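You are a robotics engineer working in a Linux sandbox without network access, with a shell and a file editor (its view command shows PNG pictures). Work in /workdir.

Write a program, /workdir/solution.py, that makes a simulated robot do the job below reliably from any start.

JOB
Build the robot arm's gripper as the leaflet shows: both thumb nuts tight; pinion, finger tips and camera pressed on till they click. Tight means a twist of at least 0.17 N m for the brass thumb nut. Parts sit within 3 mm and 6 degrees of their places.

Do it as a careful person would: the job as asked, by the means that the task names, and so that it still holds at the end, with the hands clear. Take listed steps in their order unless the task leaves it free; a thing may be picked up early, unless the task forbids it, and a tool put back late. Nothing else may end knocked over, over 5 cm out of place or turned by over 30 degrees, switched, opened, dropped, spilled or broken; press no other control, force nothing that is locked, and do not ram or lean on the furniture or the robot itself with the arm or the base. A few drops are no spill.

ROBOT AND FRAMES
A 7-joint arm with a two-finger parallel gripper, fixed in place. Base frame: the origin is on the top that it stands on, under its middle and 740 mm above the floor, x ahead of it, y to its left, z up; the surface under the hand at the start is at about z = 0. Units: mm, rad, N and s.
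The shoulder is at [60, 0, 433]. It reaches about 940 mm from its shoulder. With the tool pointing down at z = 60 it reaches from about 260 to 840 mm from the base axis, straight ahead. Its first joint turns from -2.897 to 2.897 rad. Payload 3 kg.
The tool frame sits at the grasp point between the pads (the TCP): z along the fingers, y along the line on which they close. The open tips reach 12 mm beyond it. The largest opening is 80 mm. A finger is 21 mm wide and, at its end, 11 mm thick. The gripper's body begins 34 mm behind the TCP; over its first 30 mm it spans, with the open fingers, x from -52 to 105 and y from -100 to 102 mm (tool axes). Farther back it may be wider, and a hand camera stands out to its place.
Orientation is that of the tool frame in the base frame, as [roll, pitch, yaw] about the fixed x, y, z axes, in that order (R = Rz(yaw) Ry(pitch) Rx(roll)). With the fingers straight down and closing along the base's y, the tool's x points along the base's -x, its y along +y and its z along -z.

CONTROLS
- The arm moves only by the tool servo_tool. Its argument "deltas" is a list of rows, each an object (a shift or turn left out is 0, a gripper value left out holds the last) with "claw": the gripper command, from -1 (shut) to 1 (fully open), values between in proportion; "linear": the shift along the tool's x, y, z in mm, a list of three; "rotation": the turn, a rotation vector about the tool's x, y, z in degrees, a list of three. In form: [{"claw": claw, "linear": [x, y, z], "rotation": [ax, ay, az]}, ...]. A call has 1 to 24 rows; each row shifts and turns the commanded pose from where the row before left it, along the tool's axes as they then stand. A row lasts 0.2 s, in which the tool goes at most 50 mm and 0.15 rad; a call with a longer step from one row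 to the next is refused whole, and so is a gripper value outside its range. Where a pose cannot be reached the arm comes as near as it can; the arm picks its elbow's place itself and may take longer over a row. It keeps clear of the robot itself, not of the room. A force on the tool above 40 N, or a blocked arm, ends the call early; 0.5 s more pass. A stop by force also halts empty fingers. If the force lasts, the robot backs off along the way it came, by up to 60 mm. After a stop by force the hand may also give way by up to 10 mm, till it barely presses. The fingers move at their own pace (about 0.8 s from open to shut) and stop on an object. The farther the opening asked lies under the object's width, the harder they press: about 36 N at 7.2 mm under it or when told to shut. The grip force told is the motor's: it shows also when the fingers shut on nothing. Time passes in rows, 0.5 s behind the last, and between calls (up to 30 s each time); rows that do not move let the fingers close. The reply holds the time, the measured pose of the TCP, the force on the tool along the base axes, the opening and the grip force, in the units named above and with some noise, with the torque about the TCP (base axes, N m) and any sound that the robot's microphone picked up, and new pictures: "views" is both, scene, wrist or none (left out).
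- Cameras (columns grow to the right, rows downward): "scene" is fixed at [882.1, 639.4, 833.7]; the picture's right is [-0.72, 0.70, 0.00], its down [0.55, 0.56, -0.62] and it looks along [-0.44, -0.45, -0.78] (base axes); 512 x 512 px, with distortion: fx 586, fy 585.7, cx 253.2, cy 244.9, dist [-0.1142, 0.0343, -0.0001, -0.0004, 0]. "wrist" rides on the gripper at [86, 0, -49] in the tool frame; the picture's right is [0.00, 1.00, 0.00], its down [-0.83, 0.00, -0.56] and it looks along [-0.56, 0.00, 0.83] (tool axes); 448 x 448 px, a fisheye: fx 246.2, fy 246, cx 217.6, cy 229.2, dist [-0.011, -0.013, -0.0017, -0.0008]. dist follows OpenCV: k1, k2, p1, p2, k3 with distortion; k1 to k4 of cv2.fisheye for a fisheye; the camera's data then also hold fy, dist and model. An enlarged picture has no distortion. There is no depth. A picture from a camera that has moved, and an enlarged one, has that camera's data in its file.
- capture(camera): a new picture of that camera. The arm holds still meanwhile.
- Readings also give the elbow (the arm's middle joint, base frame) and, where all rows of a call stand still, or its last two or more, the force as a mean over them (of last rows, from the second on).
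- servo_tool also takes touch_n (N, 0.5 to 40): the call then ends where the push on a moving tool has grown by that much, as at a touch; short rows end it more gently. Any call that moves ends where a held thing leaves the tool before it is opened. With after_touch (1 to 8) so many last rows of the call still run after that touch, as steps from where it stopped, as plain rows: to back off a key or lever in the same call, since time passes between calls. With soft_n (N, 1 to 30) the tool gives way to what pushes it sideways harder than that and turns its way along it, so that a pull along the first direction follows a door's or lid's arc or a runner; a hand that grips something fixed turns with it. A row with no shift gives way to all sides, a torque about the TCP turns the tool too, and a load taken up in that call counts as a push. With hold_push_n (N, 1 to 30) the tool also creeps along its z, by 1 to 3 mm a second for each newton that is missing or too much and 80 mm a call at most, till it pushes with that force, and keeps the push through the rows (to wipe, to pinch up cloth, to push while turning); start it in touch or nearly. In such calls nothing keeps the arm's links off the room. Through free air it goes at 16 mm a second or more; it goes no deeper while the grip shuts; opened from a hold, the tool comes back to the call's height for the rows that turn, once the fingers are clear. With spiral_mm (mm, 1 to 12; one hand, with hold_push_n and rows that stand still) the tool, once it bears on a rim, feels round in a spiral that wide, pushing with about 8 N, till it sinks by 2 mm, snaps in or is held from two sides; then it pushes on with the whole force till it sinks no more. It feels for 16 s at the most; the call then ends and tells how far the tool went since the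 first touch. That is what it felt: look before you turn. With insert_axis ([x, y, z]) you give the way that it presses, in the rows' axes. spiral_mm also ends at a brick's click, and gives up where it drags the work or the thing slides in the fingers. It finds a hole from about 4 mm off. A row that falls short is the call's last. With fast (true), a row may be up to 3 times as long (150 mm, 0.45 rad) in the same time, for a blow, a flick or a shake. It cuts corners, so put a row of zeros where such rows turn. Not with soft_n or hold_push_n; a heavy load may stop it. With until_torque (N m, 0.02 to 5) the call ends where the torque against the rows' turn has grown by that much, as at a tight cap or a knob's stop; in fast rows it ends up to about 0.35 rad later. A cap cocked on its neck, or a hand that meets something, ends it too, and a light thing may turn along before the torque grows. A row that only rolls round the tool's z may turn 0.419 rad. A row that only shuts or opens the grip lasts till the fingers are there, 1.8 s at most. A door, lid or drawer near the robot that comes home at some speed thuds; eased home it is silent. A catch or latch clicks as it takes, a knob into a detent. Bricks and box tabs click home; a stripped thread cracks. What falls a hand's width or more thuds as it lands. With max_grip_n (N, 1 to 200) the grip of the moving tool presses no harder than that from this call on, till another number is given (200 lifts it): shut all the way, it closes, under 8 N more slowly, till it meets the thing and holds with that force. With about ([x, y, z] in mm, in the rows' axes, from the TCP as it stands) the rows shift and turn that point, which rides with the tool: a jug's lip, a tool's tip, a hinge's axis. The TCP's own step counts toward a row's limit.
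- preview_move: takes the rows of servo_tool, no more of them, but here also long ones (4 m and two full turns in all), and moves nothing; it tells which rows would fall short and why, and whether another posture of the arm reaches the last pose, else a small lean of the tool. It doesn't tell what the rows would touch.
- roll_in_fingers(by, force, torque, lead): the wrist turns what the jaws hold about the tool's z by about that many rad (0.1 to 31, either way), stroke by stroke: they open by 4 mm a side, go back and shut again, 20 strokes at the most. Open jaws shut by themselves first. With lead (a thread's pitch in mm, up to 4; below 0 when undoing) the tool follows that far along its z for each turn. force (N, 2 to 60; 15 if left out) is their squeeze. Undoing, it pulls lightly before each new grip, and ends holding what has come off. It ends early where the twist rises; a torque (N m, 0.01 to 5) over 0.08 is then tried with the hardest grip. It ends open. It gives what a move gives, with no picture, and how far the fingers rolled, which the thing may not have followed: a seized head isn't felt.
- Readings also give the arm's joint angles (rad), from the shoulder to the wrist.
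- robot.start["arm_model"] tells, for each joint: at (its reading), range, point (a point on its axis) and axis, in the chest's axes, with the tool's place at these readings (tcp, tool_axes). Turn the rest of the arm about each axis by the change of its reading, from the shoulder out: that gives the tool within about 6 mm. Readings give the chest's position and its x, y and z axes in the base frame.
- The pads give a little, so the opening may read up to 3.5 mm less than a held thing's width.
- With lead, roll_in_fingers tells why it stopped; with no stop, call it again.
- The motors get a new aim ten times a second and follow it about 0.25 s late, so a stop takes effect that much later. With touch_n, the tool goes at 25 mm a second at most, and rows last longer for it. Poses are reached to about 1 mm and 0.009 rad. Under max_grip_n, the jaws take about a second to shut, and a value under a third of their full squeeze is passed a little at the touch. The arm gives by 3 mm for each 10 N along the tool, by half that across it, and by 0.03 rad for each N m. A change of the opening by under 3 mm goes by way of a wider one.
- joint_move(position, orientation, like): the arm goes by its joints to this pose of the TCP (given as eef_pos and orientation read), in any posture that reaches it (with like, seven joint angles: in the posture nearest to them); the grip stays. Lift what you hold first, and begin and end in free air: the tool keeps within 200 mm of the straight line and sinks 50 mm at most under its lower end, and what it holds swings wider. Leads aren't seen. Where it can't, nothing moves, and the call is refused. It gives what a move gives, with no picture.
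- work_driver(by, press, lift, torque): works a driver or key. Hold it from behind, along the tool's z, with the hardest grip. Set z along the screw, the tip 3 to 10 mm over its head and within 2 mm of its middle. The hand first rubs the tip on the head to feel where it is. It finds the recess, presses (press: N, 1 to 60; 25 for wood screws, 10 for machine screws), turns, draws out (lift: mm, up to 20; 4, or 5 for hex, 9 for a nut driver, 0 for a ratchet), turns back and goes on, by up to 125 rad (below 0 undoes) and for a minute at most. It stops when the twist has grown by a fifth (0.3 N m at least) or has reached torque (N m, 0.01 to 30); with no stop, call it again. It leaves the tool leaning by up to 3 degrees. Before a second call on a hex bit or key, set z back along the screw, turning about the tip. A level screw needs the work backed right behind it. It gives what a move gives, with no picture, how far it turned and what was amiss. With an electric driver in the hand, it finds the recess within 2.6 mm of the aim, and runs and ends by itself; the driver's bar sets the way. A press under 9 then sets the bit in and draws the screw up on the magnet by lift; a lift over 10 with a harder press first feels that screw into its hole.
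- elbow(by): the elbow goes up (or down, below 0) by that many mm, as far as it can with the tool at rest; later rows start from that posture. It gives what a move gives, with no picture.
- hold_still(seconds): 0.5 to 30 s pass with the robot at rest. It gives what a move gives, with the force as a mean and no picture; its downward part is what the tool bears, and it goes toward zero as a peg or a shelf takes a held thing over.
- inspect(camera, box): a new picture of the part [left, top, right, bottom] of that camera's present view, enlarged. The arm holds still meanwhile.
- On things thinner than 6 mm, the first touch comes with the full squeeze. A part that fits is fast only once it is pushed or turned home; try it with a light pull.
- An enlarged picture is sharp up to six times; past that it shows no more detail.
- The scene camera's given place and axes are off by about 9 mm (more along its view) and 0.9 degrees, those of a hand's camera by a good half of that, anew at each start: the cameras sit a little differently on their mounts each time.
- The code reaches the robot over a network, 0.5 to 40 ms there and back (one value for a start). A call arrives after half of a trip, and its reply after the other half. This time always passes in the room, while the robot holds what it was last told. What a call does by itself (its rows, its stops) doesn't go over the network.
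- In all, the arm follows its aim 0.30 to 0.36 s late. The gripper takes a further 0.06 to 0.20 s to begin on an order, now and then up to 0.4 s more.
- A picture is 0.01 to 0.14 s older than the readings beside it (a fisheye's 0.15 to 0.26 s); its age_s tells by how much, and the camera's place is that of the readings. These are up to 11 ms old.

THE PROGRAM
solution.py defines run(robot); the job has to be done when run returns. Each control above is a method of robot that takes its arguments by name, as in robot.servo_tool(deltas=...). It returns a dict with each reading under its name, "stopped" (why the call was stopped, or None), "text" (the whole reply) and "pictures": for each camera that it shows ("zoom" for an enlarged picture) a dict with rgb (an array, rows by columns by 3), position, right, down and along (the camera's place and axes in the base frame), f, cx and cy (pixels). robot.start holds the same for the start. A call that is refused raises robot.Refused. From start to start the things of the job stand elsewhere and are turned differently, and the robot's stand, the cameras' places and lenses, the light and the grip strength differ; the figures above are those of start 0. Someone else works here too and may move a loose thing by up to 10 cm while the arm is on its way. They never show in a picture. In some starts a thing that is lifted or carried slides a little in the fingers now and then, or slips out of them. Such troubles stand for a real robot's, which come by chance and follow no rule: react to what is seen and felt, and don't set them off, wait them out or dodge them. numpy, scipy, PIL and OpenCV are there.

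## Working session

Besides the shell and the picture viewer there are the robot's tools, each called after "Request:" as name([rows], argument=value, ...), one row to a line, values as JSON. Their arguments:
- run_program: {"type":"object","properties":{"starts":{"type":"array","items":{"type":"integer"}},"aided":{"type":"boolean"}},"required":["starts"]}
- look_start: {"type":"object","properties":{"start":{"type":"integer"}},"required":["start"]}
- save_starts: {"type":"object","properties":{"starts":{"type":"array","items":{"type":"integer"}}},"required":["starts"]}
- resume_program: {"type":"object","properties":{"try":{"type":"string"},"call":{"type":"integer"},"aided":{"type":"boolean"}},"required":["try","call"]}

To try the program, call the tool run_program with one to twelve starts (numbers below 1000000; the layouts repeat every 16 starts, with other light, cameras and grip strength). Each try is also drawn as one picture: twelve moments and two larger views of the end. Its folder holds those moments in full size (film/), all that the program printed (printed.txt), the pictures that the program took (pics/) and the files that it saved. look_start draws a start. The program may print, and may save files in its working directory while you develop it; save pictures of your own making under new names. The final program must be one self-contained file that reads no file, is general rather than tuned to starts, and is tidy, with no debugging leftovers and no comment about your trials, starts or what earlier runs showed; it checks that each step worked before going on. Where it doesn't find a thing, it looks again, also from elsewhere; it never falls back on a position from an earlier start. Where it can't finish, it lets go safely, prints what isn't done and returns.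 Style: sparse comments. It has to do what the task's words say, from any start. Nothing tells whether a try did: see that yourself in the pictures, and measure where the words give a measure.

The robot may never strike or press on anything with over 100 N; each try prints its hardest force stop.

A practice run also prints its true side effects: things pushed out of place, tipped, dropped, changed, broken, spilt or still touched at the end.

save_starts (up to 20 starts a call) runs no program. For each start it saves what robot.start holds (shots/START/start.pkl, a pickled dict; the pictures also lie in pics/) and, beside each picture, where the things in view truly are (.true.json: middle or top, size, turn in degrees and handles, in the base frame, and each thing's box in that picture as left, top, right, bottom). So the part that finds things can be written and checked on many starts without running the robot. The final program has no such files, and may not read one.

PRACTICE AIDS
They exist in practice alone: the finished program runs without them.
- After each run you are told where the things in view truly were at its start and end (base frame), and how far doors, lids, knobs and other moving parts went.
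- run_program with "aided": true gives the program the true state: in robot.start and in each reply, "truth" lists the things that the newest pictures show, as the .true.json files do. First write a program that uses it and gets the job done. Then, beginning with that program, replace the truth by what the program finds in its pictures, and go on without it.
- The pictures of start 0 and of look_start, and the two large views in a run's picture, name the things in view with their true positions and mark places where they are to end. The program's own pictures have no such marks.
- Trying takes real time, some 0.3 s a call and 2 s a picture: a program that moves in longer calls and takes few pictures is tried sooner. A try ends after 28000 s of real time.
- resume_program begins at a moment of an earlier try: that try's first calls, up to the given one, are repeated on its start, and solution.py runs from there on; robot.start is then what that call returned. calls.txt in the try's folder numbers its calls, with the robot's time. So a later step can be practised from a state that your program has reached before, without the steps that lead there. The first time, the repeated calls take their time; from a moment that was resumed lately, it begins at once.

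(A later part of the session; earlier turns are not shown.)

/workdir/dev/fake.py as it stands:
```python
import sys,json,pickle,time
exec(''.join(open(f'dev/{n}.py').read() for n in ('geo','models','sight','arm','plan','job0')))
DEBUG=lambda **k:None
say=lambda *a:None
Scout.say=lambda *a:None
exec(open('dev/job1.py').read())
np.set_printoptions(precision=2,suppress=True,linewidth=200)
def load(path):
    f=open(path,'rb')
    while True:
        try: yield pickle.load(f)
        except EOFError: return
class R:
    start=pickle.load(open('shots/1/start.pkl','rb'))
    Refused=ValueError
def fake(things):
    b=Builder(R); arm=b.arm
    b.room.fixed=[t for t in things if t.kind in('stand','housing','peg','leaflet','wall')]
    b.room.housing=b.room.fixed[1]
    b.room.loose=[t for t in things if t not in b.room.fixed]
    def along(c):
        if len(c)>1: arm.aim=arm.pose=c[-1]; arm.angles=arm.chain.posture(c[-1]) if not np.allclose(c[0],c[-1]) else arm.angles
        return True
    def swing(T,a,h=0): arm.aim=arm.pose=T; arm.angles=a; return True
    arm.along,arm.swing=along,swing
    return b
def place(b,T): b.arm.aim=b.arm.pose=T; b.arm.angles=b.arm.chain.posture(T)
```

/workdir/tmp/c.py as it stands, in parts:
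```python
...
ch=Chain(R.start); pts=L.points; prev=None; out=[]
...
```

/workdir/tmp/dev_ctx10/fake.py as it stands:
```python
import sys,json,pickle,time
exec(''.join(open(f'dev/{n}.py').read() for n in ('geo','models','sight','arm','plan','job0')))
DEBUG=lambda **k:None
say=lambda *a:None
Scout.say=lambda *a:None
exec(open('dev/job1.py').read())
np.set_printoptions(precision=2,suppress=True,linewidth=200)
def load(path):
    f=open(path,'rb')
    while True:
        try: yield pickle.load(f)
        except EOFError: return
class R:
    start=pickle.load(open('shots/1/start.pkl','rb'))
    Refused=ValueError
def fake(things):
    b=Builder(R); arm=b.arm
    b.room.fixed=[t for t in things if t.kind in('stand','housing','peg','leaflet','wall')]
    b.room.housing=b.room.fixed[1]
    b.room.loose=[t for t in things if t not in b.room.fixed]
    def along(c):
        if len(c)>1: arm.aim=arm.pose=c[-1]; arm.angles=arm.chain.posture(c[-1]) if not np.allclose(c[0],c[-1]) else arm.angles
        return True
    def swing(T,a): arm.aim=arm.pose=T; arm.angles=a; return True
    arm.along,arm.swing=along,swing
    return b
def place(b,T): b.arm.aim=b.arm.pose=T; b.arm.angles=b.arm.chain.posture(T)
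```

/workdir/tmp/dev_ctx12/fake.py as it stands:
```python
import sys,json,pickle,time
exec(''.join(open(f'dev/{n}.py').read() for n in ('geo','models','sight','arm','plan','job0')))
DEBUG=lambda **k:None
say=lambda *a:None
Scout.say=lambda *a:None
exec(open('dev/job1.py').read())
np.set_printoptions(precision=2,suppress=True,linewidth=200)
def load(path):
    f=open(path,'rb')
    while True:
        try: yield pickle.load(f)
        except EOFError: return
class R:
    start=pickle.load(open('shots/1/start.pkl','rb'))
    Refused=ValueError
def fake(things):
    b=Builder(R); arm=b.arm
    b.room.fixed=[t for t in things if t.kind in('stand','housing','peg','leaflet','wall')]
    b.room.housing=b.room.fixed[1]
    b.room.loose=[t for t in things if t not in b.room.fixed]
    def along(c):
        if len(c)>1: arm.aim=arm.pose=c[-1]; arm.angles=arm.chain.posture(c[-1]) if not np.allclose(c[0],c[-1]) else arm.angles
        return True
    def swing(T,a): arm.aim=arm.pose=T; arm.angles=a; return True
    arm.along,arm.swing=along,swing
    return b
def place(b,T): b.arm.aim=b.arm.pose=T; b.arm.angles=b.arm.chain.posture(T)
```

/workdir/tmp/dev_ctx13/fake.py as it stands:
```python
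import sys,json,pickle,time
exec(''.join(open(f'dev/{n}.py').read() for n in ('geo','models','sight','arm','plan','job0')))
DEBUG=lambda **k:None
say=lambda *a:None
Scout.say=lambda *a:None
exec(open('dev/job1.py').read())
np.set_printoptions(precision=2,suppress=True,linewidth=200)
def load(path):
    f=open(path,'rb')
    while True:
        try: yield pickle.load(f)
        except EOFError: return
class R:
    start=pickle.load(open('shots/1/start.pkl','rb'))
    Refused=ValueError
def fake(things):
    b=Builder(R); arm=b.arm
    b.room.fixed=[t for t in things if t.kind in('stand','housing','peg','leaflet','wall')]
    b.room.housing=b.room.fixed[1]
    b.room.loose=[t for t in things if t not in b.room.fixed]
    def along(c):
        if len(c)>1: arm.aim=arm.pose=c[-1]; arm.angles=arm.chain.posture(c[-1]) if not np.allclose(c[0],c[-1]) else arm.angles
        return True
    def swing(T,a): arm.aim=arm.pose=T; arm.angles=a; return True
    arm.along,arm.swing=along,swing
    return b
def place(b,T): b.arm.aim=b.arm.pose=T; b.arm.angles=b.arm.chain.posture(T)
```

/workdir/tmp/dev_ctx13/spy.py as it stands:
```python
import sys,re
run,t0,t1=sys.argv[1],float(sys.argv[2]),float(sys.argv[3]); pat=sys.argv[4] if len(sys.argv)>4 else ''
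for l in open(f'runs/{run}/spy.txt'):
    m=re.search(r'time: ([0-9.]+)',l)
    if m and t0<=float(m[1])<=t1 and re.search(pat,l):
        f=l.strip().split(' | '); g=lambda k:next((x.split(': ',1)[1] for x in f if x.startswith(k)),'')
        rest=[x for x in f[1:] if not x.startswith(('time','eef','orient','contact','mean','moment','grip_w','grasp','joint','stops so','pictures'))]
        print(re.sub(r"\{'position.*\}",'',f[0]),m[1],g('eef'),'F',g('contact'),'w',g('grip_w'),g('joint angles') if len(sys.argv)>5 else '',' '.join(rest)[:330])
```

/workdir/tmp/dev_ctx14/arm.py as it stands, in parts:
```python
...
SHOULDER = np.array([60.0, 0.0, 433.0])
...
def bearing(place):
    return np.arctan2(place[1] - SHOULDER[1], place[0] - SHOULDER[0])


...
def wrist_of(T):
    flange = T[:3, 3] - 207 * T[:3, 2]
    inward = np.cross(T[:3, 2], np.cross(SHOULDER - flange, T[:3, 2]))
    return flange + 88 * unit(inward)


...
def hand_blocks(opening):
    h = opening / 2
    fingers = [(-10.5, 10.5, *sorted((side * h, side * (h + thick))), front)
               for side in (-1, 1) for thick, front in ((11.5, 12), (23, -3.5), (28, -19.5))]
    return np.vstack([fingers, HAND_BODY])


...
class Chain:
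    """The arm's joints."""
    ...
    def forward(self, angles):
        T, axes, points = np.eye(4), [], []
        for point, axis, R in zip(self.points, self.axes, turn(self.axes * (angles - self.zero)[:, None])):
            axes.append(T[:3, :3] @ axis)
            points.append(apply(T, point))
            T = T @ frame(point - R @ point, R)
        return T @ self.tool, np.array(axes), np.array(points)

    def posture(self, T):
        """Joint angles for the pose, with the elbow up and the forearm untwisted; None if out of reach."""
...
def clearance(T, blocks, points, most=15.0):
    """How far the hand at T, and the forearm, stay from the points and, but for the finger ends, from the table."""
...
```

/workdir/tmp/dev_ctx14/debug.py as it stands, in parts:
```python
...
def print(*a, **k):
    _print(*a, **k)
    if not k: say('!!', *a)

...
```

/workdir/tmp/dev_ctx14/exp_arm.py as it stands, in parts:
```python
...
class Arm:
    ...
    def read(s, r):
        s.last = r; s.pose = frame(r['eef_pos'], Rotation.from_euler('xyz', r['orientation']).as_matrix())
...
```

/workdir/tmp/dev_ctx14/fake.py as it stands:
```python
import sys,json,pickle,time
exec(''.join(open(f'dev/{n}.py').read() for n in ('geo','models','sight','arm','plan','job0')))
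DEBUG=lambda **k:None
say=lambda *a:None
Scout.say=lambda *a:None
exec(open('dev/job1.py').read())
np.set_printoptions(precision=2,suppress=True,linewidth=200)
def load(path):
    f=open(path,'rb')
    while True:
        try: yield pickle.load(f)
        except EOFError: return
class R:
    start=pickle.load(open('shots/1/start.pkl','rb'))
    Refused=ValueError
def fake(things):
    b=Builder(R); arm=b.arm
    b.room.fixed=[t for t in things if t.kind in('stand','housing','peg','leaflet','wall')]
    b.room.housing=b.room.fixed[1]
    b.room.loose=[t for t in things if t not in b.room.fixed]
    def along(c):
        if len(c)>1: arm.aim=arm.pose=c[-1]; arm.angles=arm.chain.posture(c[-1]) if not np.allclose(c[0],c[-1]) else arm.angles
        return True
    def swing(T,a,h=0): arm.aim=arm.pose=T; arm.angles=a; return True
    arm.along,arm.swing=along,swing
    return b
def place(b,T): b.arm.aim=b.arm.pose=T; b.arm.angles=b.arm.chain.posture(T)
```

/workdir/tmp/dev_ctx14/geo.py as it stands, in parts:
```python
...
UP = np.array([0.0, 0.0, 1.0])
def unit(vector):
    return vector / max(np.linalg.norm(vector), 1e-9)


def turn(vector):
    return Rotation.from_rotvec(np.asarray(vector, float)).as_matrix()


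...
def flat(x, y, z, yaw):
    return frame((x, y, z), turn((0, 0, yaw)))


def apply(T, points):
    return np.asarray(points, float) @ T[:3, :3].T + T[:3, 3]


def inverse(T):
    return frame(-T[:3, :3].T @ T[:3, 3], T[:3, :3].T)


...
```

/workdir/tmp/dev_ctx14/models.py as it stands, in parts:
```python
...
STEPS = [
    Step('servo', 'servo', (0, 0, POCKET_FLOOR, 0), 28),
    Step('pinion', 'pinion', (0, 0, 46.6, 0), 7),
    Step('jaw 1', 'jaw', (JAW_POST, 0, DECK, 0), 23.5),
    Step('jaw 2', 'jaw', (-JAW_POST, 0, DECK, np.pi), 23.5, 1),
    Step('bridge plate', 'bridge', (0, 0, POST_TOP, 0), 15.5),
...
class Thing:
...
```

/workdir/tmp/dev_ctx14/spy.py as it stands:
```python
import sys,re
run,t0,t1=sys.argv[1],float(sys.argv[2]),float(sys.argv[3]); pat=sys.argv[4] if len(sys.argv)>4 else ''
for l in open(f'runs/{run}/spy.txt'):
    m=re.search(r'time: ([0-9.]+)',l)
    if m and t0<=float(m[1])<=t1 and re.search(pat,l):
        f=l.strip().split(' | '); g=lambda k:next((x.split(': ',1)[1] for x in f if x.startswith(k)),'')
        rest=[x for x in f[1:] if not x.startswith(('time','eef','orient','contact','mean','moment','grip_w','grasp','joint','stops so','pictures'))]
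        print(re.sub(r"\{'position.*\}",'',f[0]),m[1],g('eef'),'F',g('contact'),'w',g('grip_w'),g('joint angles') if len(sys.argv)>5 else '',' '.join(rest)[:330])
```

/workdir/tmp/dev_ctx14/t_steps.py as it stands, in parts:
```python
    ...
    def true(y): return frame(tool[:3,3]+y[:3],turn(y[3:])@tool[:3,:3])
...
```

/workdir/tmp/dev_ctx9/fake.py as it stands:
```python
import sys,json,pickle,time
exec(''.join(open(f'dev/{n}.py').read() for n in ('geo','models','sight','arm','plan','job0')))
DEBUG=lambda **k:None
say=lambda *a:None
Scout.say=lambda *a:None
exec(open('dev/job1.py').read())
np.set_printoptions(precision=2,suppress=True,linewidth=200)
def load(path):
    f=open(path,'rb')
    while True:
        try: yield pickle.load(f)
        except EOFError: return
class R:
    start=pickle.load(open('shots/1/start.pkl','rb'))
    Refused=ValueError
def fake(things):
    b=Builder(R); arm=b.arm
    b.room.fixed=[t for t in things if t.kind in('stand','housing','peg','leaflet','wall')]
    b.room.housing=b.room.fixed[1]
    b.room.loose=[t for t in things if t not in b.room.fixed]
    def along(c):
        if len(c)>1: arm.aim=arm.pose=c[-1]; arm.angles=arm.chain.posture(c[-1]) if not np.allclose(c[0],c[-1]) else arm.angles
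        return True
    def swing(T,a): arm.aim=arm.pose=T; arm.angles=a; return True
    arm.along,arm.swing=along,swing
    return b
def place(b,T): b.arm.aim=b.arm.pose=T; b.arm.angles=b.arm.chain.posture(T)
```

```bash
cd /workdir; cat >> tmp/c.py <<'E'
print()
prev=None; tree=cKDTree(pts); tp=0
for l in open('runs/077_start621/spy.txt'):
    m=re.search(r'time: ([0-9.]+)',l); j=re.search(r'joint angles: \[(.*?)\]',l); w=re.search(r'grip_width: ([0-9.]+)',l)
    if not(m and j): continue
    a=np.array(eval(j[1]))
    if prev is not None and np.abs(a-prev).max()>.06 and 322<float(m[1])<425:
        c=[]
        for u in np.linspace(0,1,11):
            T,ax,P=ch.forward(prev+u*(a-prev)); seg=np.linspace(P[3],P[5],12)
            c.append((clearance(T,hand_blocks(float(w[1])),pts,90) if T[2,3]>60 else 99,tree.query(seg)[0].min(),tree.query(P[6])[0]))
        print(m[1],round(float(m[1])-tp,1),l.split()[1],T[:3,3].round(),a.round(2),np.min(c,0).round())
    prev=a; tp=float(m[1])
E
python3 tmp/c.py | tail -n +25
```

```text
322.8 1.5 joint_move [ 743. -383.  198.] [-0.52  1.08  0.02  0.98 -0.02  1.09 -0.83] [ 62. 200. 187.]
328.6 3.3 joint_move [ 722. -409.  117.] [-0.41  1.07 -0.16  1.34 -0.19  0.48  0.88] [ 51. 150. 158.]
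330.0 1.4 servo_tool [ 730. -432.   49.] [-0.46  1.31 -0.15  1.04 -0.17  0.52  0.85] [ 51. 133. 158.]
332.5 1.4 servo_tool [ 732. -436.   34.] [-0.47  1.38 -0.15  0.95 -0.16  0.55  0.84] [ 99. 129. 171.]
337.7 1.3 servo_tool [ 735. -440.   22.] [-0.48  1.45 -0.15  0.85 -0.15  0.58  0.84] [ 99. 126. 174.]
339.9 1.1 servo_tool [ 732. -436.   40.] [-0.46  1.36 -0.16  0.98 -0.16  0.55  0.85] [ 99. 126. 173.]
341.3 1.4 servo_tool [ 723. -409.  120.] [-0.4   1.06 -0.18  1.33 -0.17  0.5   0.87] [ 52. 131. 159.]
343.2 1.9 joint_move [ 576. -394.  119.] [-0.32  0.78 -0.31  1.9  -0.28  0.35  1.37] [ 38. 150. 151.]
344.5 1.3 servo_tool [ 575. -394.   46.] [-0.32  0.97 -0.32  1.81 -0.26  0.25  1.4 ] [ 35. 194. 133.]
347.6 3.1 servo_tool [ 576. -394.   22.] [-0.33  1.03 -0.31  1.76 -0.25  0.24  1.41] [ 99. 183. 122.]
351.9 1.1 servo_tool [ 575. -384.   48.] [-0.3   0.96 -0.33  1.83 -0.25  0.25  1.41] [ 99. 183. 122.]
353.4 1.5 servo_tool [ 577. -383.  122.] [-0.27  0.77 -0.35  1.92 -0.25  0.33  1.37] [ 30. 190. 125.]
355.1 1.7 joint_move [ 569. -478.  197.] [-0.74  0.75 -0.02  1.58  0.02  0.81  0.91] [ 56. 219. 157.]
360.5 2.9 joint_move [ 575. -400.  120.] [-0.66  0.78  0.    1.77 -0.    0.6  -0.58] [ 71. 253. 200.]
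361.8 1.3 servo_tool [ 576. -399.   49.] [-0.66  0.95  0.    1.68 -0.    0.51 -0.57] [ 46. 219. 169.]
372.3 1.7 servo_tool [ 575. -401.  135.] [-0.66  0.75  0.    1.78 -0.    0.62 -0.58] [ 49. 217. 166.]
374.5 2.2 joint_move [ 396. -312.  136.] [-0.71  0.39 -0.03  2.5   0.04  0.25  0.01] [ 78. 260. 207.]
377.4 2.0 servo_tool [ 396. -311.  101.] [-0.72  0.5  -0.02  2.47  0.04  0.17  0.  ] [ 90. 309. 252.]
381.4 2.5 servo_tool [ 396. -311.   77.] [-0.72  0.57 -0.01  2.45  0.05  0.13  0.  ] [ 81. 298. 241.]
387.9 1.5 servo_tool [ 395. -311.  135.] [-0.71  0.39 -0.03  2.51  0.04  0.25  0.  ] [ 80. 298. 242.]
390.5 1.6 joint_move [ 488. -195.  196.] [-0.44  0.23  0.01  2.5  -0.01  0.41  0.04] [ 36. 251. 166.]
395.6 2.7 joint_move [ 417. -161.  119.] [-0.44  0.35  0.01  2.7  -0.03  0.08 -1.19] [ 38. 246. 161.]
396.9 1.3 servo_tool [ 415. -160.   46.] [-0.43  0.62 -0.    2.6  -0.04 -0.08 -1.18] [ 58. 215. 129.]
406.1 1.5 servo_tool [ 416. -160.   35.] [-0.43  0.66 -0.    2.58 -0.04 -0.1  -1.16] [ 99. 200. 115.]
407.4 1.3 servo_tool [ 415. -159.  119.] [-0.45  0.35  0.02  2.7  -0.04  0.09 -1.15] [ 57. 209. 124.]
410.6 3.2 joint_move [ 362. -344.  120.] [-0.86  0.44  0.01  2.49 -0.03  0.22 -2.78] [ 85. 248. 162.]
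412.6 2.0 servo_tool [ 364. -342.   97.] [-0.86  0.51  0.01  2.47 -0.04  0.17 -2.77] [ 90. 344. 290.]
```

```bash
cd /workdir; ls runs/077_start621/pics | sed -n 1,8p | tr '\n' ' '; python3 - <<'E'
exec(open('dev/fake.py').read())
for e in load('runs/077_start621/log.pkl'):
    if 'truth' in e:
        print([(t['centre'],t['yaw']) for t in e['truth'] if 'leaf' in t['name']], [k for k in e if k!='truth'][0], e.get('held',[''])[0], end=' | ')
E
echo; python3 dev/spy.py 077_start621 328 364 | cut -c1-200; awk '$2>325 && $2<420 && /inspect|capture/' runs/077_start621/calls.txt | tr '\n' ';'
```

```text
000_scene.json 000_scene.png 000_wrist.json 000_wrist.png 003_wrist.json 003_wrist.png 007_zoom.json 007_zoom.png [([557.0, -65.0, 133.0], -50.0)] inhand servo | [([557.0, -65.0, 133.0], -50.0)] inhand servo | [([557.0, -65.0, 133.0], -50.0)] inhand pinion | [([557.0, -65.0, 133.0], -50.0)] inhand pinion | [([557.0, -65.0, 133.0], -50.0)] inhand jaw | [([557.0, -65.0, 133.0], -50.0)] inhand jaw | [([557.0, -65.0, 133.0], -50.0)] inhand jaw | [([557.0, -65.0, 133.0], -50.0)] inhand jaw | [([569.0, -61.0, 133.0], -47.0)] inhand bridge | [([569.0, -61.0, 133.0], -47.0)] inhand bridge | [([569.0, -61.0, 133.0], -47.0)] inhand nut | [([569.0, -61.0, 133.0], -47.0)] inhand nut | [([569.0, -61.0, 133.0], -47.0)] inhand nut | [([569.0, -61.0, 133.0], -47.0)] inhand nut | [([569.0, -61.0, 133.0], -47.0)] inhand tip | [([569.0, -61.0, 133.0], -47.0)] inhand tip | [([569.0, -61.0, 133.0], -47.0)] inhand tip | [([569.0, -61.0, 133.0], -47.0)] inhand tip | [([569.0, -61.0, 133.0], -47.0)] inhand camera | [([569.0, -61.0, 133.0], -47.0)] inhand camera | 
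245 joint_move  rows=0 328.6 [721.4, -408.5, 116.0] F [-0.2, 0.1, 0.2] w 30.4  
246 servo_tool {} rows=3 330.0 [730.3, -432.1, 49.2] F [-0.4, 0.2, -0.6] w 30.4  the forearm leant on something, up to 4 N
247 hold_still {'seconds': 0.5} rows=0 331.1 [730.2, -432.0, 49.2] F [0.1, 0.1, 0.4] w 30.4  
249 servo_tool {'touch_n': 6} rows=3 332.5 [732.9, -436.5, 34.9] F [-0.3, 0.4, 1.2] w 30.4  
250 servo_tool {} rows=3 333.8 [732.9, -436.6, 35.2] F [0.0, -0.4, -0.2] w 30.4  
251 servo_tool {} rows=3 335.1 [732.7, -435.6, 35.2] F [-0.2, 0.4, 0.1] w 30.4  
252 servo_tool {} rows=3 336.4 [732.9, -435.8, 34.5] F [-0.3, -0.1, 1.1] w 30.4  
253 servo_tool {'touch_n': 5} rows=3 337.7 [734.2, -440.5, 21.8] F [0.1, -0.7, -0.2] w 30.4  
254 servo_tool {'max_grip_n': 200} rows=1 338.8 [734.1, -440.6, 21.7] F [0.3, -0.2, -0.5] w 15.3  
255 servo_tool {} rows=2 339.9 [732.5, -435.6, 41.0] F [0.5, 0.2, 0.5] w 15.3  
256 servo_tool {} rows=3 341.3 [722.5, -408.7, 119.4] F [-0.5, 0.4, 0.0] w 15.3  
257 joint_move  rows=0 343.2 [575.9, -394.0, 118.8] F [-0.8, 0.4, -0.1] w 15.3  
258 servo_tool {} rows=3 344.5 [575.6, -393.8, 46.5] F [0.7, 0.1, -0.4] w 15.3  
259 servo_tool {'touch_n': 3} rows=14 347.6 [575.5, -393.9, 21.8] F [-0.8, 0.0, 0.2] w 15.3  stopped in row 13: the force on the tool changed by as much as was asked; the commanded pose now lies on th
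260 servo_tool {} rows=2 348.8 [575.5, -393.8, 21.7] F [-0.3, -0.1, -0.3] w 15.3  
261 servo_tool {} rows=1 349.7 [575.5, -393.8, 21.7] F [-0.6, 0.9, -0.2] w 15.3  
262 servo_tool {'max_grip_n': 200} rows=1 350.8 [575.5, -393.8, 21.7] F [0.5, -0.4, -0.6] w 28.1  
263 servo_tool {} rows=2 351.9 [575.7, -384.0, 48.2] F [-0.5, 0.0, 0.9] w 28.1  
264 servo_tool {} rows=3 353.4 [576.4, -383.4, 121.2] F [0.5, 0.2, 0.2] w 28.1  
265 joint_move  rows=0 355.1 [568.1, -479.2, 196.9] F [-0.7, -0.1, -0.4] w 28.1  
266 hold_still {'seconds': 0.5} rows=0 356.2 [568.1, -479.1, 196.9] F [0.0, -0.5, 0.0] w 28.1  
268 servo_tool {'max_grip_n': 200} rows=1 357.6 [568.1, -479.1, 196.8] F [0.2, 0.1, 0.1] w 42.0  
269 joint_move  rows=0 360.5 [574.8, -399.9, 120.0] F [-0.5, 0.4, 0.0] w 42.0  
270 servo_tool {} rows=3 361.8 [575.6, -399.6, 48.5] F [-0.2, 0.6, -0.9] w 42.0  
271 hold_still {'seconds': 0.5} rows=0 362.9 [575.4, -399.5, 48.4] F [0.2, -0.7, -0.1] w 42.0  
248 331.1 s capture;267 356.2 s inspect;272 362.9 s capture;278 369.4 s capture;284 377.4 s capture;293 388.9 s inspect;296 391.6 s inspect;301 397.9 s inspect;307 404.7 s inspect;312 412.6 s inspect;
```

```bash
cd /workdir; grep -l "leant" runs/0[4-7]*/spy.txt | wc -l; ls runs/0[4-7]*/spy.txt | wc -l; grep -H "leant" runs/0[4-7]*/spy.txt | python3 -c "
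import sys,re
for l in sys.stdin:
    g=lambda p:(re.search(p,l) or ['',''])[1]
    print(l.split('/')[1],g(r'time: ([0-9.]+)'),l.split()[1],g(r'eef_pos: (\[.*?\])'),g(r'joint angles: (\[.*?\])'),g(r'(the \w+ ?\w* leant[^|]*)').strip()[:70])
" | cut -c1-200 | tail -30
```

```text
6
210
050_start102 687.6 servo_tool [691.1, -68.3, 31.3] [0.429, 1.094, -0.51, 1.95, -0.103, -0.206, 1.016] the forearm leant on something, up to 6 N
061_start136 1353.4 servo_tool [694.1, 116.6, 31.8] [0.796, 1.18, -0.513, 1.585, -0.649, 0.721, -0.838] the forearm leant on something, up to 46 N
073_start502 162.7 servo_tool [326.6, -72.5, 27.9] [0.394, 0.777, -0.297, 2.834, 0.222, -0.351, 1.709] the forearm leant on something, up to 4 N
075_start545 1523.5 servo_tool [739.7, 121.5, 35.1] [0.785, 1.248, -0.579, 1.497, -0.67, 0.585, -0.953] the forearm leant on something, up to 14 N
075_start545 1524.8 servo_tool [739.9, 121.2, 34.8] [0.785, 1.25, -0.579, 1.496, -0.67, 0.585, -0.953] the forearm leant on something, up to 14 N
075_start545 1526.1 servo_tool [741.7, 120.7, 35.5] [0.785, 1.255, -0.583, 1.487, -0.674, 0.592, -0.951] the forearm leant on something, up to 20 N
075_start545 1527.4 servo_tool [741.0, 118.8, 33.8] [0.778, 1.255, -0.578, 1.485, -0.668, 0.593, -0.955] the forearm leant on something, up to 23 N
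075_start545 1528.7 servo_tool [741.0, 119.4, 34.0] [0.78, 1.255, -0.578, 1.487, -0.67, 0.592, -0.955] the forearm leant on something, up to 27 N
075_start545 1530.4 servo_tool [752.3, 104.3, 24.5] [0.742, 1.293, -0.579, 1.438, -0.67, 0.576, -0.963] the forearm leant on something, up to 31 N
075_start545 1531.3 servo_tool [752.3, 104.3, 24.4] [0.742, 1.295, -0.579, 1.438, -0.67, 0.576, -0.962] the forearm leant on something, up to 22 N
075_start545 1532.6 servo_tool [732.9, 129.2, 41.6] [0.805, 1.222, -0.574, 1.524, -0.679, 0.602, -0.949] the forearm leant on something, up to 24 N
075_start554 929.5 servo_tool [749.4, 105.4, 20.5] [0.757, 1.307, -0.593, 1.44, -0.637, 0.576, -0.976] the forearm leant on something, up to 9 N
075_start554 930.7 servo_tool [749.9, 105.9, 20.8] [0.761, 1.309, -0.595, 1.438, -0.637, 0.576, -0.972] the forearm leant on something, up to 12 N
075_start554 931.8 servo_tool [741.8, 115.7, 33.0] [0.789, 1.267, -0.595, 1.487, -0.642, 0.583, -0.969] the forearm leant on something, up to 9 N
077_start621 330.0 servo_tool [730.3, -432.1, 49.2] [-0.457, 1.314, -0.152, 1.045, -0.166, 0.525, 0.848] the forearm leant on something, up to 4 N
```

```bash
cd /workdir; cat > tmp/d.py <<'E'
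exec(open('dev/fake.py').read())
import glob
LAY=pickle.load(open('dev/layouts.pkl','rb')); ch=Chain(R.start)
def room_of(i):
    d=LAY[i]; H=d['H']; back=apply(inverse(H),d['L'][:3,3])[1]
    return [Thing('stand',np.eye(4)),Thing('housing',H),Thing('leaflet',d['L']),Thing('wall',H@flat(0,back,0,np.pi*(back>0)))]+[Thing(s.kind,H@s.seat) for s in STEPS]
def link5(a):
    T,ax,P=ch.forward(a); z,y=ax[4],ax[5]; w=P[4]+z*((P[5]-P[4])@z)
    z=z*np.sign((w-P[3])@z)
    fl=T[:3,3]-207*T[:3,2]; y=y*np.sign(y@np.cross(T[:3,2],w-fl))
    return T,w,z,y,P
if __name__=='__main__':
  for f in sorted(glob.glob('runs/0[4-7]*/spy.txt')):
    for l in open(f):
        if 'leant' in l:
            i=int(f.split('start')[1].split('/')[0])%16; a=np.array(eval(re.search(r'joint angles: (\[.*?\])',l)[1]))
            T,w,z,y,P=link5(a); out=[]
            for t in room_of(i):
                for (yy,zz,r) in ((0,-220,60),(50,-180,52),(80,-140,28),(90,-80,28),(0,0,55),(80,0,52)):
                    out.append((round(np.linalg.norm(t.points-(w+yy*y+zz*z),axis=1).min()-r),t.kind,yy,zz))
            out.append((round((w+80*y)[2]-52),'table',80,0))
            print(f[5:17],i,sorted(out)[:3],'wrist miss',np.linalg.norm(w-wrist_of(T)).round(),'model',round(clearance(T,hand_blocks(30),np.concatenate([t.points for t in room_of(i)]),60)),re.search(r'up to \d+',l)[0],'w',w.round(),'y',y.round(2),'z',z.round(2))
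E
python3 tmp/d.py | cut -c1-230
```

```text
050_start102 6 [(15, 'leaflet', 80, 0), (34, 'leaflet', 90, -80), (47, 'leaflet', 80, -140)] wrist miss 9.0 model 5 up to 6 w [529. -38. 184.] y [-0.26  0.86 -0.45] z [ 0.23 -0.39 -0.89]
061_start136 8 [(12, 'tip', 80, 0), (23, 'jaw', 80, 0), (31, 'nut', 80, 0)] wrist miss 32.0 model -3 up to 46 w [587. 210. 206.] y [-0.79  0.19 -0.58] z [ 0.57 -0.12 -0.81]
073_start502 6 [(14, 'leaflet', 80, 0), (40, 'leaflet', 90, -80), (64, 'leaflet', 80, -140)] wrist miss 17.0 model 14 up to 4 w [250.  -9. 229.] y [ 0.03  0.96 -0.29] z [-0.39 -0.26 -0.88]
075_start545 1 [(26, 'tip', 80, 0), (36, 'jaw', 80, 0), (54, 'camera', 80, 0)] wrist miss 33.0 model 13 up to 14 w [610. 194. 204.] y [-0.76  0.14 -0.64] z [ 0.62 -0.15 -0.77]
075_start545 1 [(26, 'tip', 80, 0), (36, 'jaw', 80, 0), (53, 'camera', 80, 0)] wrist miss 33.0 model 12 up to 14 w [610. 194. 203.] y [-0.76  0.14 -0.64] z [ 0.62 -0.15 -0.77]
075_start545 1 [(27, 'tip', 80, 0), (37, 'jaw', 80, 0), (54, 'camera', 80, 0)] wrist miss 33.0 model 14 up to 20 w [612. 195. 203.] y [-0.75  0.13 -0.64] z [ 0.63 -0.15 -0.76]
075_start545 1 [(27, 'tip', 80, 0), (37, 'jaw', 80, 0), (54, 'camera', 80, 0)] wrist miss 33.0 model 14 up to 23 w [612. 193. 202.] y [-0.75  0.14 -0.64] z [ 0.62 -0.15 -0.77]
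075_start545 1 [(26, 'tip', 80, 0), (36, 'jaw', 80, 0), (53, 'camera', 80, 0)] wrist miss 33.0 model 13 up to 27 w [612. 193. 202.] y [-0.76  0.14 -0.64] z [ 0.62 -0.15 -0.77]
075_start545 1 [(29, 'tip', 80, 0), (37, 'jaw', 80, 0), (55, 'camera', 80, 0)] wrist miss 32.0 model 8 up to 31 w [622. 179. 192.] y [-0.75  0.14 -0.65] z [ 0.63 -0.16 -0.76]
075_start545 1 [(28, 'tip', 80, 0), (36, 'jaw', 80, 0), (55, 'camera', 80, 0)] wrist miss 32.0 model 6 up to 22 w [621. 179. 191.] y [-0.75  0.14 -0.65] z [ 0.63 -0.16 -0.76]
075_start545 1 [(28, 'tip', 80, 0), (39, 'jaw', 80, 0), (56, 'camera', 80, 0)] wrist miss 34.0 model 14 up to 24 w [604. 204. 210.] y [-0.76  0.13 -0.63] z [ 0.62 -0.14 -0.77]
075_start554 10 [(5, 'tip', 80, 0), (15, 'jaw', 80, 0), (21, 'camera', 80, 0)] wrist miss 31.0 model -7 up to 9 w [619. 180. 188.] y [-0.74  0.15 -0.65] z [ 0.63 -0.17 -0.76]
075_start554 10 [(6, 'tip', 80, 0), (16, 'jaw', 80, 0), (21, 'camera', 80, 0)] wrist miss 31.0 model -6 up to 12 w [619. 182. 187.] y [-0.74  0.15 -0.65] z [ 0.63 -0.17 -0.76]
075_start554 10 [(19, 'tip', 80, 0), (29, 'jaw', 80, 0), (31, 'nut', 80, 0)] wrist miss 32.0 model 7 up to 9 w [612. 191. 200.] y [-0.75  0.15 -0.65] z [ 0.63 -0.16 -0.76]
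077_start621 13 [(3, 'leaflet', 80, 0), (53, 'leaflet', 90, -80), (78, 'leaflet', 0, 0)] wrist miss 7.0 model 49 up to 4 w [ 623. -340.  223.] y [ 0.35  0.9  -0.26] z [ 0.57 -0.43 -0.7 ]
```

```bash
cd /workdir; grep -n "^==" runs/075_start545/say.txt | tail -4; awk '/^== camera/{p=1} p' runs/075_start545/say.txt | head -14 | cut -c1-170;  grep -n "^==" runs/075_start554/say.txt | tr '\n' ' '; grep -n "^==" runs/061_start136/say.txt | tail -4| tr '\n' ' '; cat > tmp/e2.py <<'E'
__name__='x'
exec(open('tmp/d.py').read())
for f,i in (('075_start545',1),('075_start554',10),('061_start136',8),('077_start621',13),('050_start102',6),('073_start502',6)):
    l=[l for l in open(f'runs/{f}/spy.txt') if 'leant' in l][0]
    a=np.array(eval(re.search(r'joint angles: (\[.*?\])',l)[1])); T,w,z,y,P=link5(a)
    print(f,'fk err',(T[:3,3]-eval(re.search(r'eef_pos: (\[.*?\])',l)[1])).round(),'toolz',T[:3,2].round(2))
    pts=np.concatenate([t.points for t in room_of(i)]); loc=(pts-w)@np.c_[np.cross(y,z),y,z]
    d=np.linalg.norm(loc-(0,80,0),axis=1); print('   nearest local',loc[d.argmin()].round(),pts[d.argmin()].round())
E
python3 tmp/e2.py; python3 -c "
import json;print([ (t['name'],t['centre']) for t in json.load(open('/workdir/shots/1/pics/000_scene.true.json'))][:0])" 2>/dev/null
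```

```text
113:== thumb nut 2 806.8
141:== finger tip 1 1119.2
151:== finger tip 2 1159.1
181:== camera 1397.5
== camera 1397.5
located camera [250.2 217.8] 18 0.75 0.98
close [0.2 0.3] -0.028 0.79
down 1415.7 [-199.4   27.8   26.8] F [ 0.5  0.5 -0.4] w 32.3
held [-0.   0.  -0.1] [ 0.6 -0.4  0. ] 0.66 w 16.7 18.0 ('true', array([-0.5, -0. , -0.1]), 0)
INJECT drop [465.  35.   0.]
DROPPED 1438.6 [  15.3 -154.9   74.2] F [ 0.2  0.2 -0.4] w 0.2
!! Camera: the camera slipped out of the fingers.
examined camera [463.6 115.6  10.6] up [ 0.79 -0.61  0.  ] low 0.0 0.48 3 [('camera', [463.0, 114.0, 9.0], -84.0, 90)]
shift camera (np.float64(1.3), 'lean', np.float64(0.38), 'left', np.float64(1.57))
close [-0.9 -1. ] 0.028 0.57
down 1475.5 [ 24.1 -87.3  22.8] F [ 0.4 -0.4  0.1] w 26.1
set down 1489.8 [291.6 -75.4  25. ] F [ 0.  -0.4  0.5] w 17.0 stopped in row 12: the force on the tool changed b
examined camera [750.8 101.3   9. ] up [-0.52  0.85  0.  ] low 0.0 0.78 3 [('camera', [750.0, 102.0, 9.0], 121.0, 90)]
4:== servo 42.2 13:== pinion 92.4 42:== jaw 1 288.9 51:== jaw 2 324.3 74:== bridge plate 517.1 88:== thumb nut 1 589.2 117:== thumb nut 2 844.7 145:== finger tip 1 1153.6 160:== finger tip 2 1228.8 208:== camera 1623.3 109:== thumb nut 2 737.8 153:== finger tip 1 1178.5 169:== finger tip 2 1252.6 198:== camera 1469.8 075_start545 fk err [-0. -0. -0.] toolz [ 0.41 -0.67 -0.62]
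   nearest local [ 18. 156.   3.] [490. 198. 102.]
075_start554 fk err [-0. -0. -0.] toolz [ 0.4  -0.67 -0.62]
   nearest local [ 43. 110.  23.] [541. 152. 100.]
061_start136 fk err [-1.  0. -1.] toolz [ 0.28 -0.73 -0.62]
   nearest local [ 27. 104.  53.] [529. 198. 102.]
077_start621 fk err [-0. -0. -0.] toolz [ 0.12 -0.32 -0.94]
   nearest local [ -4. 134.   9.] [ 678. -224.  185.]
050_start102 fk err [1. 0. 0.] toolz [ 0.42 -0.32 -0.85]
   nearest local [-18. 145.   4.] [510.  90. 117.]
073_start502 fk err [ 0. -1. -0.] toolz [-0.05 -0.29 -0.96]
   nearest local [-17. 143.   9.] [266. 123. 172.]
```

```bash
cd /workdir; cat > tmp/e3.py <<'E'
__name__='x'
exec(open('tmp/d.py').read())
import os
rows=[]; rooms={i:room_of(i) for i in range(16)}
for f in sorted(glob.glob('runs/0[5-7]*/spy.txt')):
    i=int(f.split('start')[1].split('/')[0])%16; s=f.replace('spy','say')
    if not os.path.exists(s): continue
    times=[float(l.split()[-1]) for l in open(s) if l.startswith('== ')]
    if not times or times[0]>100: continue
    prev=None
    for l in open(f):
        j=re.search(r'joint angles: (\[.*?\])',l)
        if not j: continue
        a=np.array(eval(j[1]))
        if prev is not None and np.abs(a-prev)[:6].max()<.02: continue
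        prev=a; t=float(re.search(r'time: ([0-9.]+)',l)[1]); n=max(sum(x<t for x in times)-1,0)
        T,w,z,y,P=link5(a)
        if w[2]>420: continue
        for k,th in enumerate(rooms[i][:4+n]):
            if th.kind=='wall' or (k>3 and w[2]>290): continue
            loc=(th.points-w)@np.c_[np.cross(y,z),y,z]; rad=np.hypot(loc[:,0],loc[:,2])
            gap=np.hypot(np.maximum(rad-60,0),np.maximum(np.maximum(loc[:,1]-157,-60-loc[:,1]),0)); 
            depth=np.minimum(60-rad,np.minimum(157-loc[:,1],loc[:,1]+60)); q=depth.argmax()
            if depth[q]>-4: rows.append((round(depth[q]),f[5:17],t,th.kind,loc[q].round(),'LEANT' if 'leant' in l else '',np.linalg.norm(w-wrist_of(T)).round()))
rows.sort(key=lambda r:-r[0])
from collections import Counter
print(Counter((r[3],r[5]) for r in rows))
for r in [r for r in rows if r[3]=='stand'][:5]+[r for r in rows if r[3]!='stand'][:40]: print(*r)
E
time python3 tmp/e3.py
```

```text
Counter({('leaflet', ''): 44, ('stand', ''): 33, ('housing', ''): 12, ('jaw', ''): 7, ('nut', ''): 5, ('tip', 'LEANT'): 4, ('leaflet', 'LEANT'): 3, ('nut', 'LEANT'): 3, ('bridge', 'LEANT'): 3, ('jaw', 'LEANT'): 2, ('housing', 'LEANT'): 2, ('pinion', ''): 2, ('bridge', ''): 2, ('tip', ''): 1, ('servo', ''): 1, ('pinion', 'LEANT'): 1})
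14 053_start143 1099.5 stand [ 39. 143.  24.]  17.0
14 063_start383 517.2 stand [ 45. 142.   8.]  13.0
13 052_start127 579.9 stand [ 46. 143.   8.]  17.0
13 052_start127 582.1 stand [ 44. 144.  17.]  16.0
13 053_start143 1092.7 stand [ 45. 144.  15.]  17.0
41 067_start502 857.8 leaflet [ 10. 113.  16.]  2.0
37 067_start502 855.0 leaflet [ 11. 119.  20.]  2.0
34 067_start502 861.2 leaflet [ 13. 120.  22.]  2.0
33 077_start621 337.7 leaflet [ 25. 124.   8.]  5.0
31 067_start502 852.4 leaflet [  6. 126.  27.]  3.0
30 077_start621 332.5 leaflet [ 19. 127.  14.]  6.0
29 077_start621 339.9 leaflet [ 23. 128.  18.]  6.0
27 077_start621 330.0 leaflet [ 19. 130.  24.] LEANT 7.0
18 050_start102 687.6 leaflet [-40. 139.  -4.] LEANT 9.0
17 073_start502 162.7 leaflet [-25. 140.  28.] LEANT 17.0
16 061_start136 417.8 housing [-12. 136.  42.]  4.0
14 073_start502 167.7 leaflet [-15. 143.  41.]  22.0
14 077_start621 341.3 leaflet [-13. 143.  43.]  8.0
13 050_start102 692.2 leaflet [-39. 144. -24.]  8.0
13 077_start621 328.6 leaflet [-19. 143.  43.]  9.0
10 050_start102 684.5 leaflet [-50. 146.   8.]  10.0
10 075_start554 929.5 jaw [ 23. 147.  44.] LEANT 31.0
9 073_start519 499.1 leaflet [ 50. 140.   4.]  100.0
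8 061_start136 417.8 jaw [ 22. 148.  47.]  4.0
8 061_start136 1353.4 nut [  0. 148.  52.] LEANT 32.0
8 073_start502 159.7 leaflet [-22. 149.  33.]  17.0
7 051_start120 228.6 housing [-37. 149.  37.]  23.0
7 059_start303 489.8 housing [ 48. 150.  21.]  32.0
7 073_start519 494.9 leaflet [ 42. 150.  32.]  91.0
6 059_start130 799.3 leaflet [-52. 151.   3.]  16.0
6 061_start136 1353.4 housing [ -4. 151.  54.] LEANT 32.0
6 063_start376 211.8 housing [-40. 148.  37.]  22.0
5 051_start120 228.6 pinion [  1. 150.  55.]  23.0
5 051_start120 228.6 jaw [ -9. 150.  54.]  23.0
5 063_start376 211.8 pinion [ -2. 148.  55.]  22.0
5 063_start376 211.8 jaw [-14. 150.  53.]  22.0
5 073_start519 501.3 leaflet [ 38. 152.  39.]  92.0
4 053_start143 1471.8 jaw [-33. 129.  46.]  2.0
4 073_start502 169.2 leaflet [ 17. 153.  51.]  24.0
4 075_start545 1521.2 tip [ 40. 153.  16.]  33.0
4 075_start545 1532.6 tip [ 40. 153.  16.] LEANT 34.0
4 075_start554 929.5 bridge [ 50. 153.  20.] LEANT 31.0
3 051_start109 280.1 leaflet [ 42. 154.  32.]  0.0
3 059_start130 801.8 leaflet [-55. 154.  10.]  17.0
3 059_start303 718.3 housing [  8. 154.  35.]  27.0
real	0m37.203s
user	0m37.091s
sys	0m0.160s
```

```bash
cd /workdir; cat > tmp/e4.py <<'E'
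__name__='x'
exec(open('tmp/d.py').read())
rows=[]
for f in sorted(glob.glob('runs/07[2-7]*/spy.txt')):
    prev=None
    for l in open(f):
        j=re.search(r'joint angles: (\[.*?\])',l)
        if not j: continue
        a=np.array(eval(j[1]))
        if prev is not None and np.abs(a-prev)[:6].max()<.05: continue
        prev=a; T,w,z,y,P=link5(a)
        if T[2,2]<-.98: continue
        b=ch.posture(T)
        if b is None: continue
        _,w2,_,y2,_=link5(b); w1=wrist_of(T); fl=T[:3,3]-207*T[:3,2]; y1=np.cross(T[:3,2],w1-fl)/88
        c=w+95*y
        rows.append((np.linalg.norm(c-w1-95*y1),np.linalg.norm(c-w2-95*y2),np.arccos(-T[2,2]),T[2,3],np.linalg.norm(w-fl)))
r=np.array(rows); print(len(r),'flange-wrist',r[:,4].mean())
for lo,hi in ((.2,.4),(.4,.6),(.6,1.)):
    s=r[(r[:,2]>lo)&(r[:,2]<hi)&(r[:,3]<80)]; print(lo,hi,len(s),'closed',np.percentile(s[:,0],[50,90,99,100]).round(),'posture',np.percentile(s[:,1],[50,90,99,100]).round())
t=time.time(); [ch.posture(T) for _ in range(20)]; print((time.time()-t)/20)
T,ax,P=ch.forward(a); print(P[4:7],w)
E
time python3 tmp/e4.py; cat dev/dry.sh; cat dev/ed.py
```

```text
2190 flange-wrist 88.04672735635879
0.2 0.4 307 closed [20. 60. 83. 90.] posture [ 5. 22. 45. 55.]
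0.4 0.6 275 closed [ 23.  65. 140. 168.] posture [  3.  23.  78. 128.]
0.6 1.0 409 closed [ 34.  91. 100. 109.] posture [ 3. 18. 29. 38.]
0.0012832999229431153
[[225.25 439.94 426.8 ]
 [225.25 439.94 426.8 ]
 [254.95 522.59 319.62]] [225.25 439.94 426.8 ]
cd /workdir; export OMP_NUM_THREADS=1 OPENBLAS_NUM_THREADS=1
python3 dev/t_dry.py $1 $2 0 1 2 3 4 5 6 7 > tmp/p0.txt 2>&1 & python3 dev/t_dry.py $1 $2 8 9 10 11 12 13 14 15 > tmp/p1.txt 2>&1; wait; cat tmp/p0.txt tmp/p1.txt
def sub(path, old, new, n=1):
    s=open(path).read(); assert s.count(old)>=1,(path,old); assert n==0 or s.count(old)==n,(path,old,s.count(old)); open(path,'w').write(s.replace(old,new))
real	0m7.987s
user	0m8.009s
sys	0m0.104s
```

```bash
cd /workdir; cat > tmp/e5.py <<'E'
__name__='x'
exec(open('tmp/d.py').read())
D=[]
for f in sorted(glob.glob('runs/0[67]*/spy.txt')):
    prev=None
    for l in open(f):
        j=re.search(r'joint angles: (\[.*?\])',l)
        if not j: continue
        a=np.array(eval(j[1]))
        if prev is not None and np.abs(a-prev)[:6].max()<.05: continue
        prev=a; T,w,z,y,P=link5(a)
        if T[2,2]<-.98 and T[2,3]<100: D.append((T,w,y,a,f[5:17],l.split()[1]))
        elif T[2,2]>-.98 and T[2,3]<140: D.append((T,w,y,a,f[5:17],l.split()[1]))
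pickle.dump(D,open('tmp/arm_poses.pkl','wb')); print(len(D))
E
python3 tmp/e5.py; cat > tmp/e6.py <<'E'
__name__='x'
exec(open('tmp/d.py').read())
D=pickle.load(open('tmp/arm_poses.pkl','rb'))
lean=np.array([np.arccos(-d[0][2,2]) for d in D]); true=np.array([d[1]+95*d[2] for d in D])
def report(name,f):
    e=np.linalg.norm(np.array([f(d[0]) for d in D])-true,axis=1)
    print(name,*[np.percentile(e[(lean>lo)&(lean<=hi)],[50,90,99,100]).round() for lo,hi in ((0,.2),(.2,.4),(.4,.6),(.6,1.2))]); return e
def closed(k):
    def f(T):
        z=T[:3,2]; fl=T[:3,3]-207*z; side=unit(np.cross(z,SHOULDER+k*UP-fl)); return fl+88*np.cross(side,z)+95*side
    return f
def mixed(k):
    def f(T):
        z=T[:3,2]; fl=T[:3,3]-207*z; left=turn((0,0,bearing(fl)))[:,1]
        side=unit(unit(np.cross(z,SHOULDER-fl))+k*unit(left-z*(left@z))); return fl+88*np.cross(side,z)+95*side
    return f
def post(T):
    b=ch.posture(T)
    if b is None: return closed(0)(T)
    _,w,_,y,_=link5(b); return w+95*y
for k in (0,100,200,300,400): report(k,closed(k))
for k in (-.3,.5,2): report(f'm{k}',mixed(k))
e=report('posture',post)
for i in np.argsort(-e)[:8]: print(D[i][4:],e[i].round(),D[i][0][:3,3].round(),D[i][3].round(2),ch.posture(D[i][0]))
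E
python3 tmp/e6.py
```

```text
10202
0 [  4.  20.  40. 119.] [16. 46. 83. 94.] [ 21.  56. 108. 168.] [ 27.  78.  97. 109.]
100 [  4.  19.  39. 116.] [12. 40. 72. 94.] [ 13.  48.  96. 158.] [18. 63. 83. 95.]
200 [  4.  19.  40. 113.] [  8.  35.  65. 103.] [  7.  40.  86. 148.] [10. 51. 73. 85.]
300 [  4.  18.  40. 110.] [  6.  33.  66. 110.] [  6.  34.  85. 139.] [ 6. 44. 65. 77.]
400 [  4.  18.  40. 108.] [  6.  30.  72. 117.] [  9.  36.  87. 131.] [ 6. 37. 60. 78.]
m-0.3 [  4.  19.  39. 117.] [14. 41. 75. 92.] [ 18.  52. 101. 159.] [29. 77. 91. 98.]
m0.5 [  4.  20.  41. 121.] [ 18.  51.  87. 101.] [ 23.  59. 115. 175.] [ 23.  80. 103. 117.]
m2 [  4.  20.  41. 122.] [ 20.  56.  92. 107.] [ 25.  64. 121. 183.] [ 17.  86. 109. 126.]
posture [  4.  18.  40. 105.] [ 3. 15. 43. 62.] [  2.  15.  50. 128.] [ 2.  9. 25. 38.]
('073_start519', 'servo_tool') 128.0 [326. 121.  31.] [-0.06  0.68  0.4   2.56  1.77  0.15 -3.42] [-0.54  0.85  0.65  2.78  0.46 -0.24 -2.38]
('073_start519', 'servo_tool') 119.0 [325. 123.  54.] [-0.42  0.74  0.73  2.61  1.66 -0.07 -3.38] [-0.58  0.77  0.73  2.82  0.56 -0.19 -2.42]
('064_start389', 'servo_tool') 105.0 [291. -59.  60.] [-0.95  0.77  0.74  2.86  1.04 -0.49 -0.15] [-0.53  0.57  0.23  2.98  0.15 -0.33  0.69]
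('061_start133', 'servo_tool') 99.0 [289. -58.  60.] [-0.92  0.74  0.72  2.88  1.   -0.47 -0.11] [-0.54  0.57  0.23  2.99  0.16 -0.33  0.67]
('061_start133', 'servo_tool') 99.0 [289. -55.  46.] [-0.92  0.83  0.69  2.86  0.95 -0.52 -0.09] [-0.52  0.64  0.21  2.96  0.14 -0.38  0.69]
('064_start389', 'servo_tool') 98.0 [290. -55.  45.] [-0.91  0.82  0.68  2.85  0.94 -0.52 -0.08] [-0.51  0.64  0.2   2.95  0.13 -0.38  0.7 ]
('064_start389', 'servo_tool') 92.0 [288. -55.  21.] [-0.87  0.91  0.6   2.82  0.82 -0.56 -0.02] [-0.48  0.76  0.16  2.9   0.1  -0.44  0.71]
('064_start389', 'servo_tool') 90.0 [289. -57.  40.] [-0.87  0.81  0.63  2.86  0.87 -0.5  -0.02] [-0.51  0.67  0.19  2.94  0.12 -0.39  0.69]/workdir/tmp/e6.py:4: RuntimeWarning: invalid value encountered in arccos
  lean=np.array([np.arccos(-d[0][2,2]) for d in D]); true=np.array([d[1]+95*d[2] for d in D])
```

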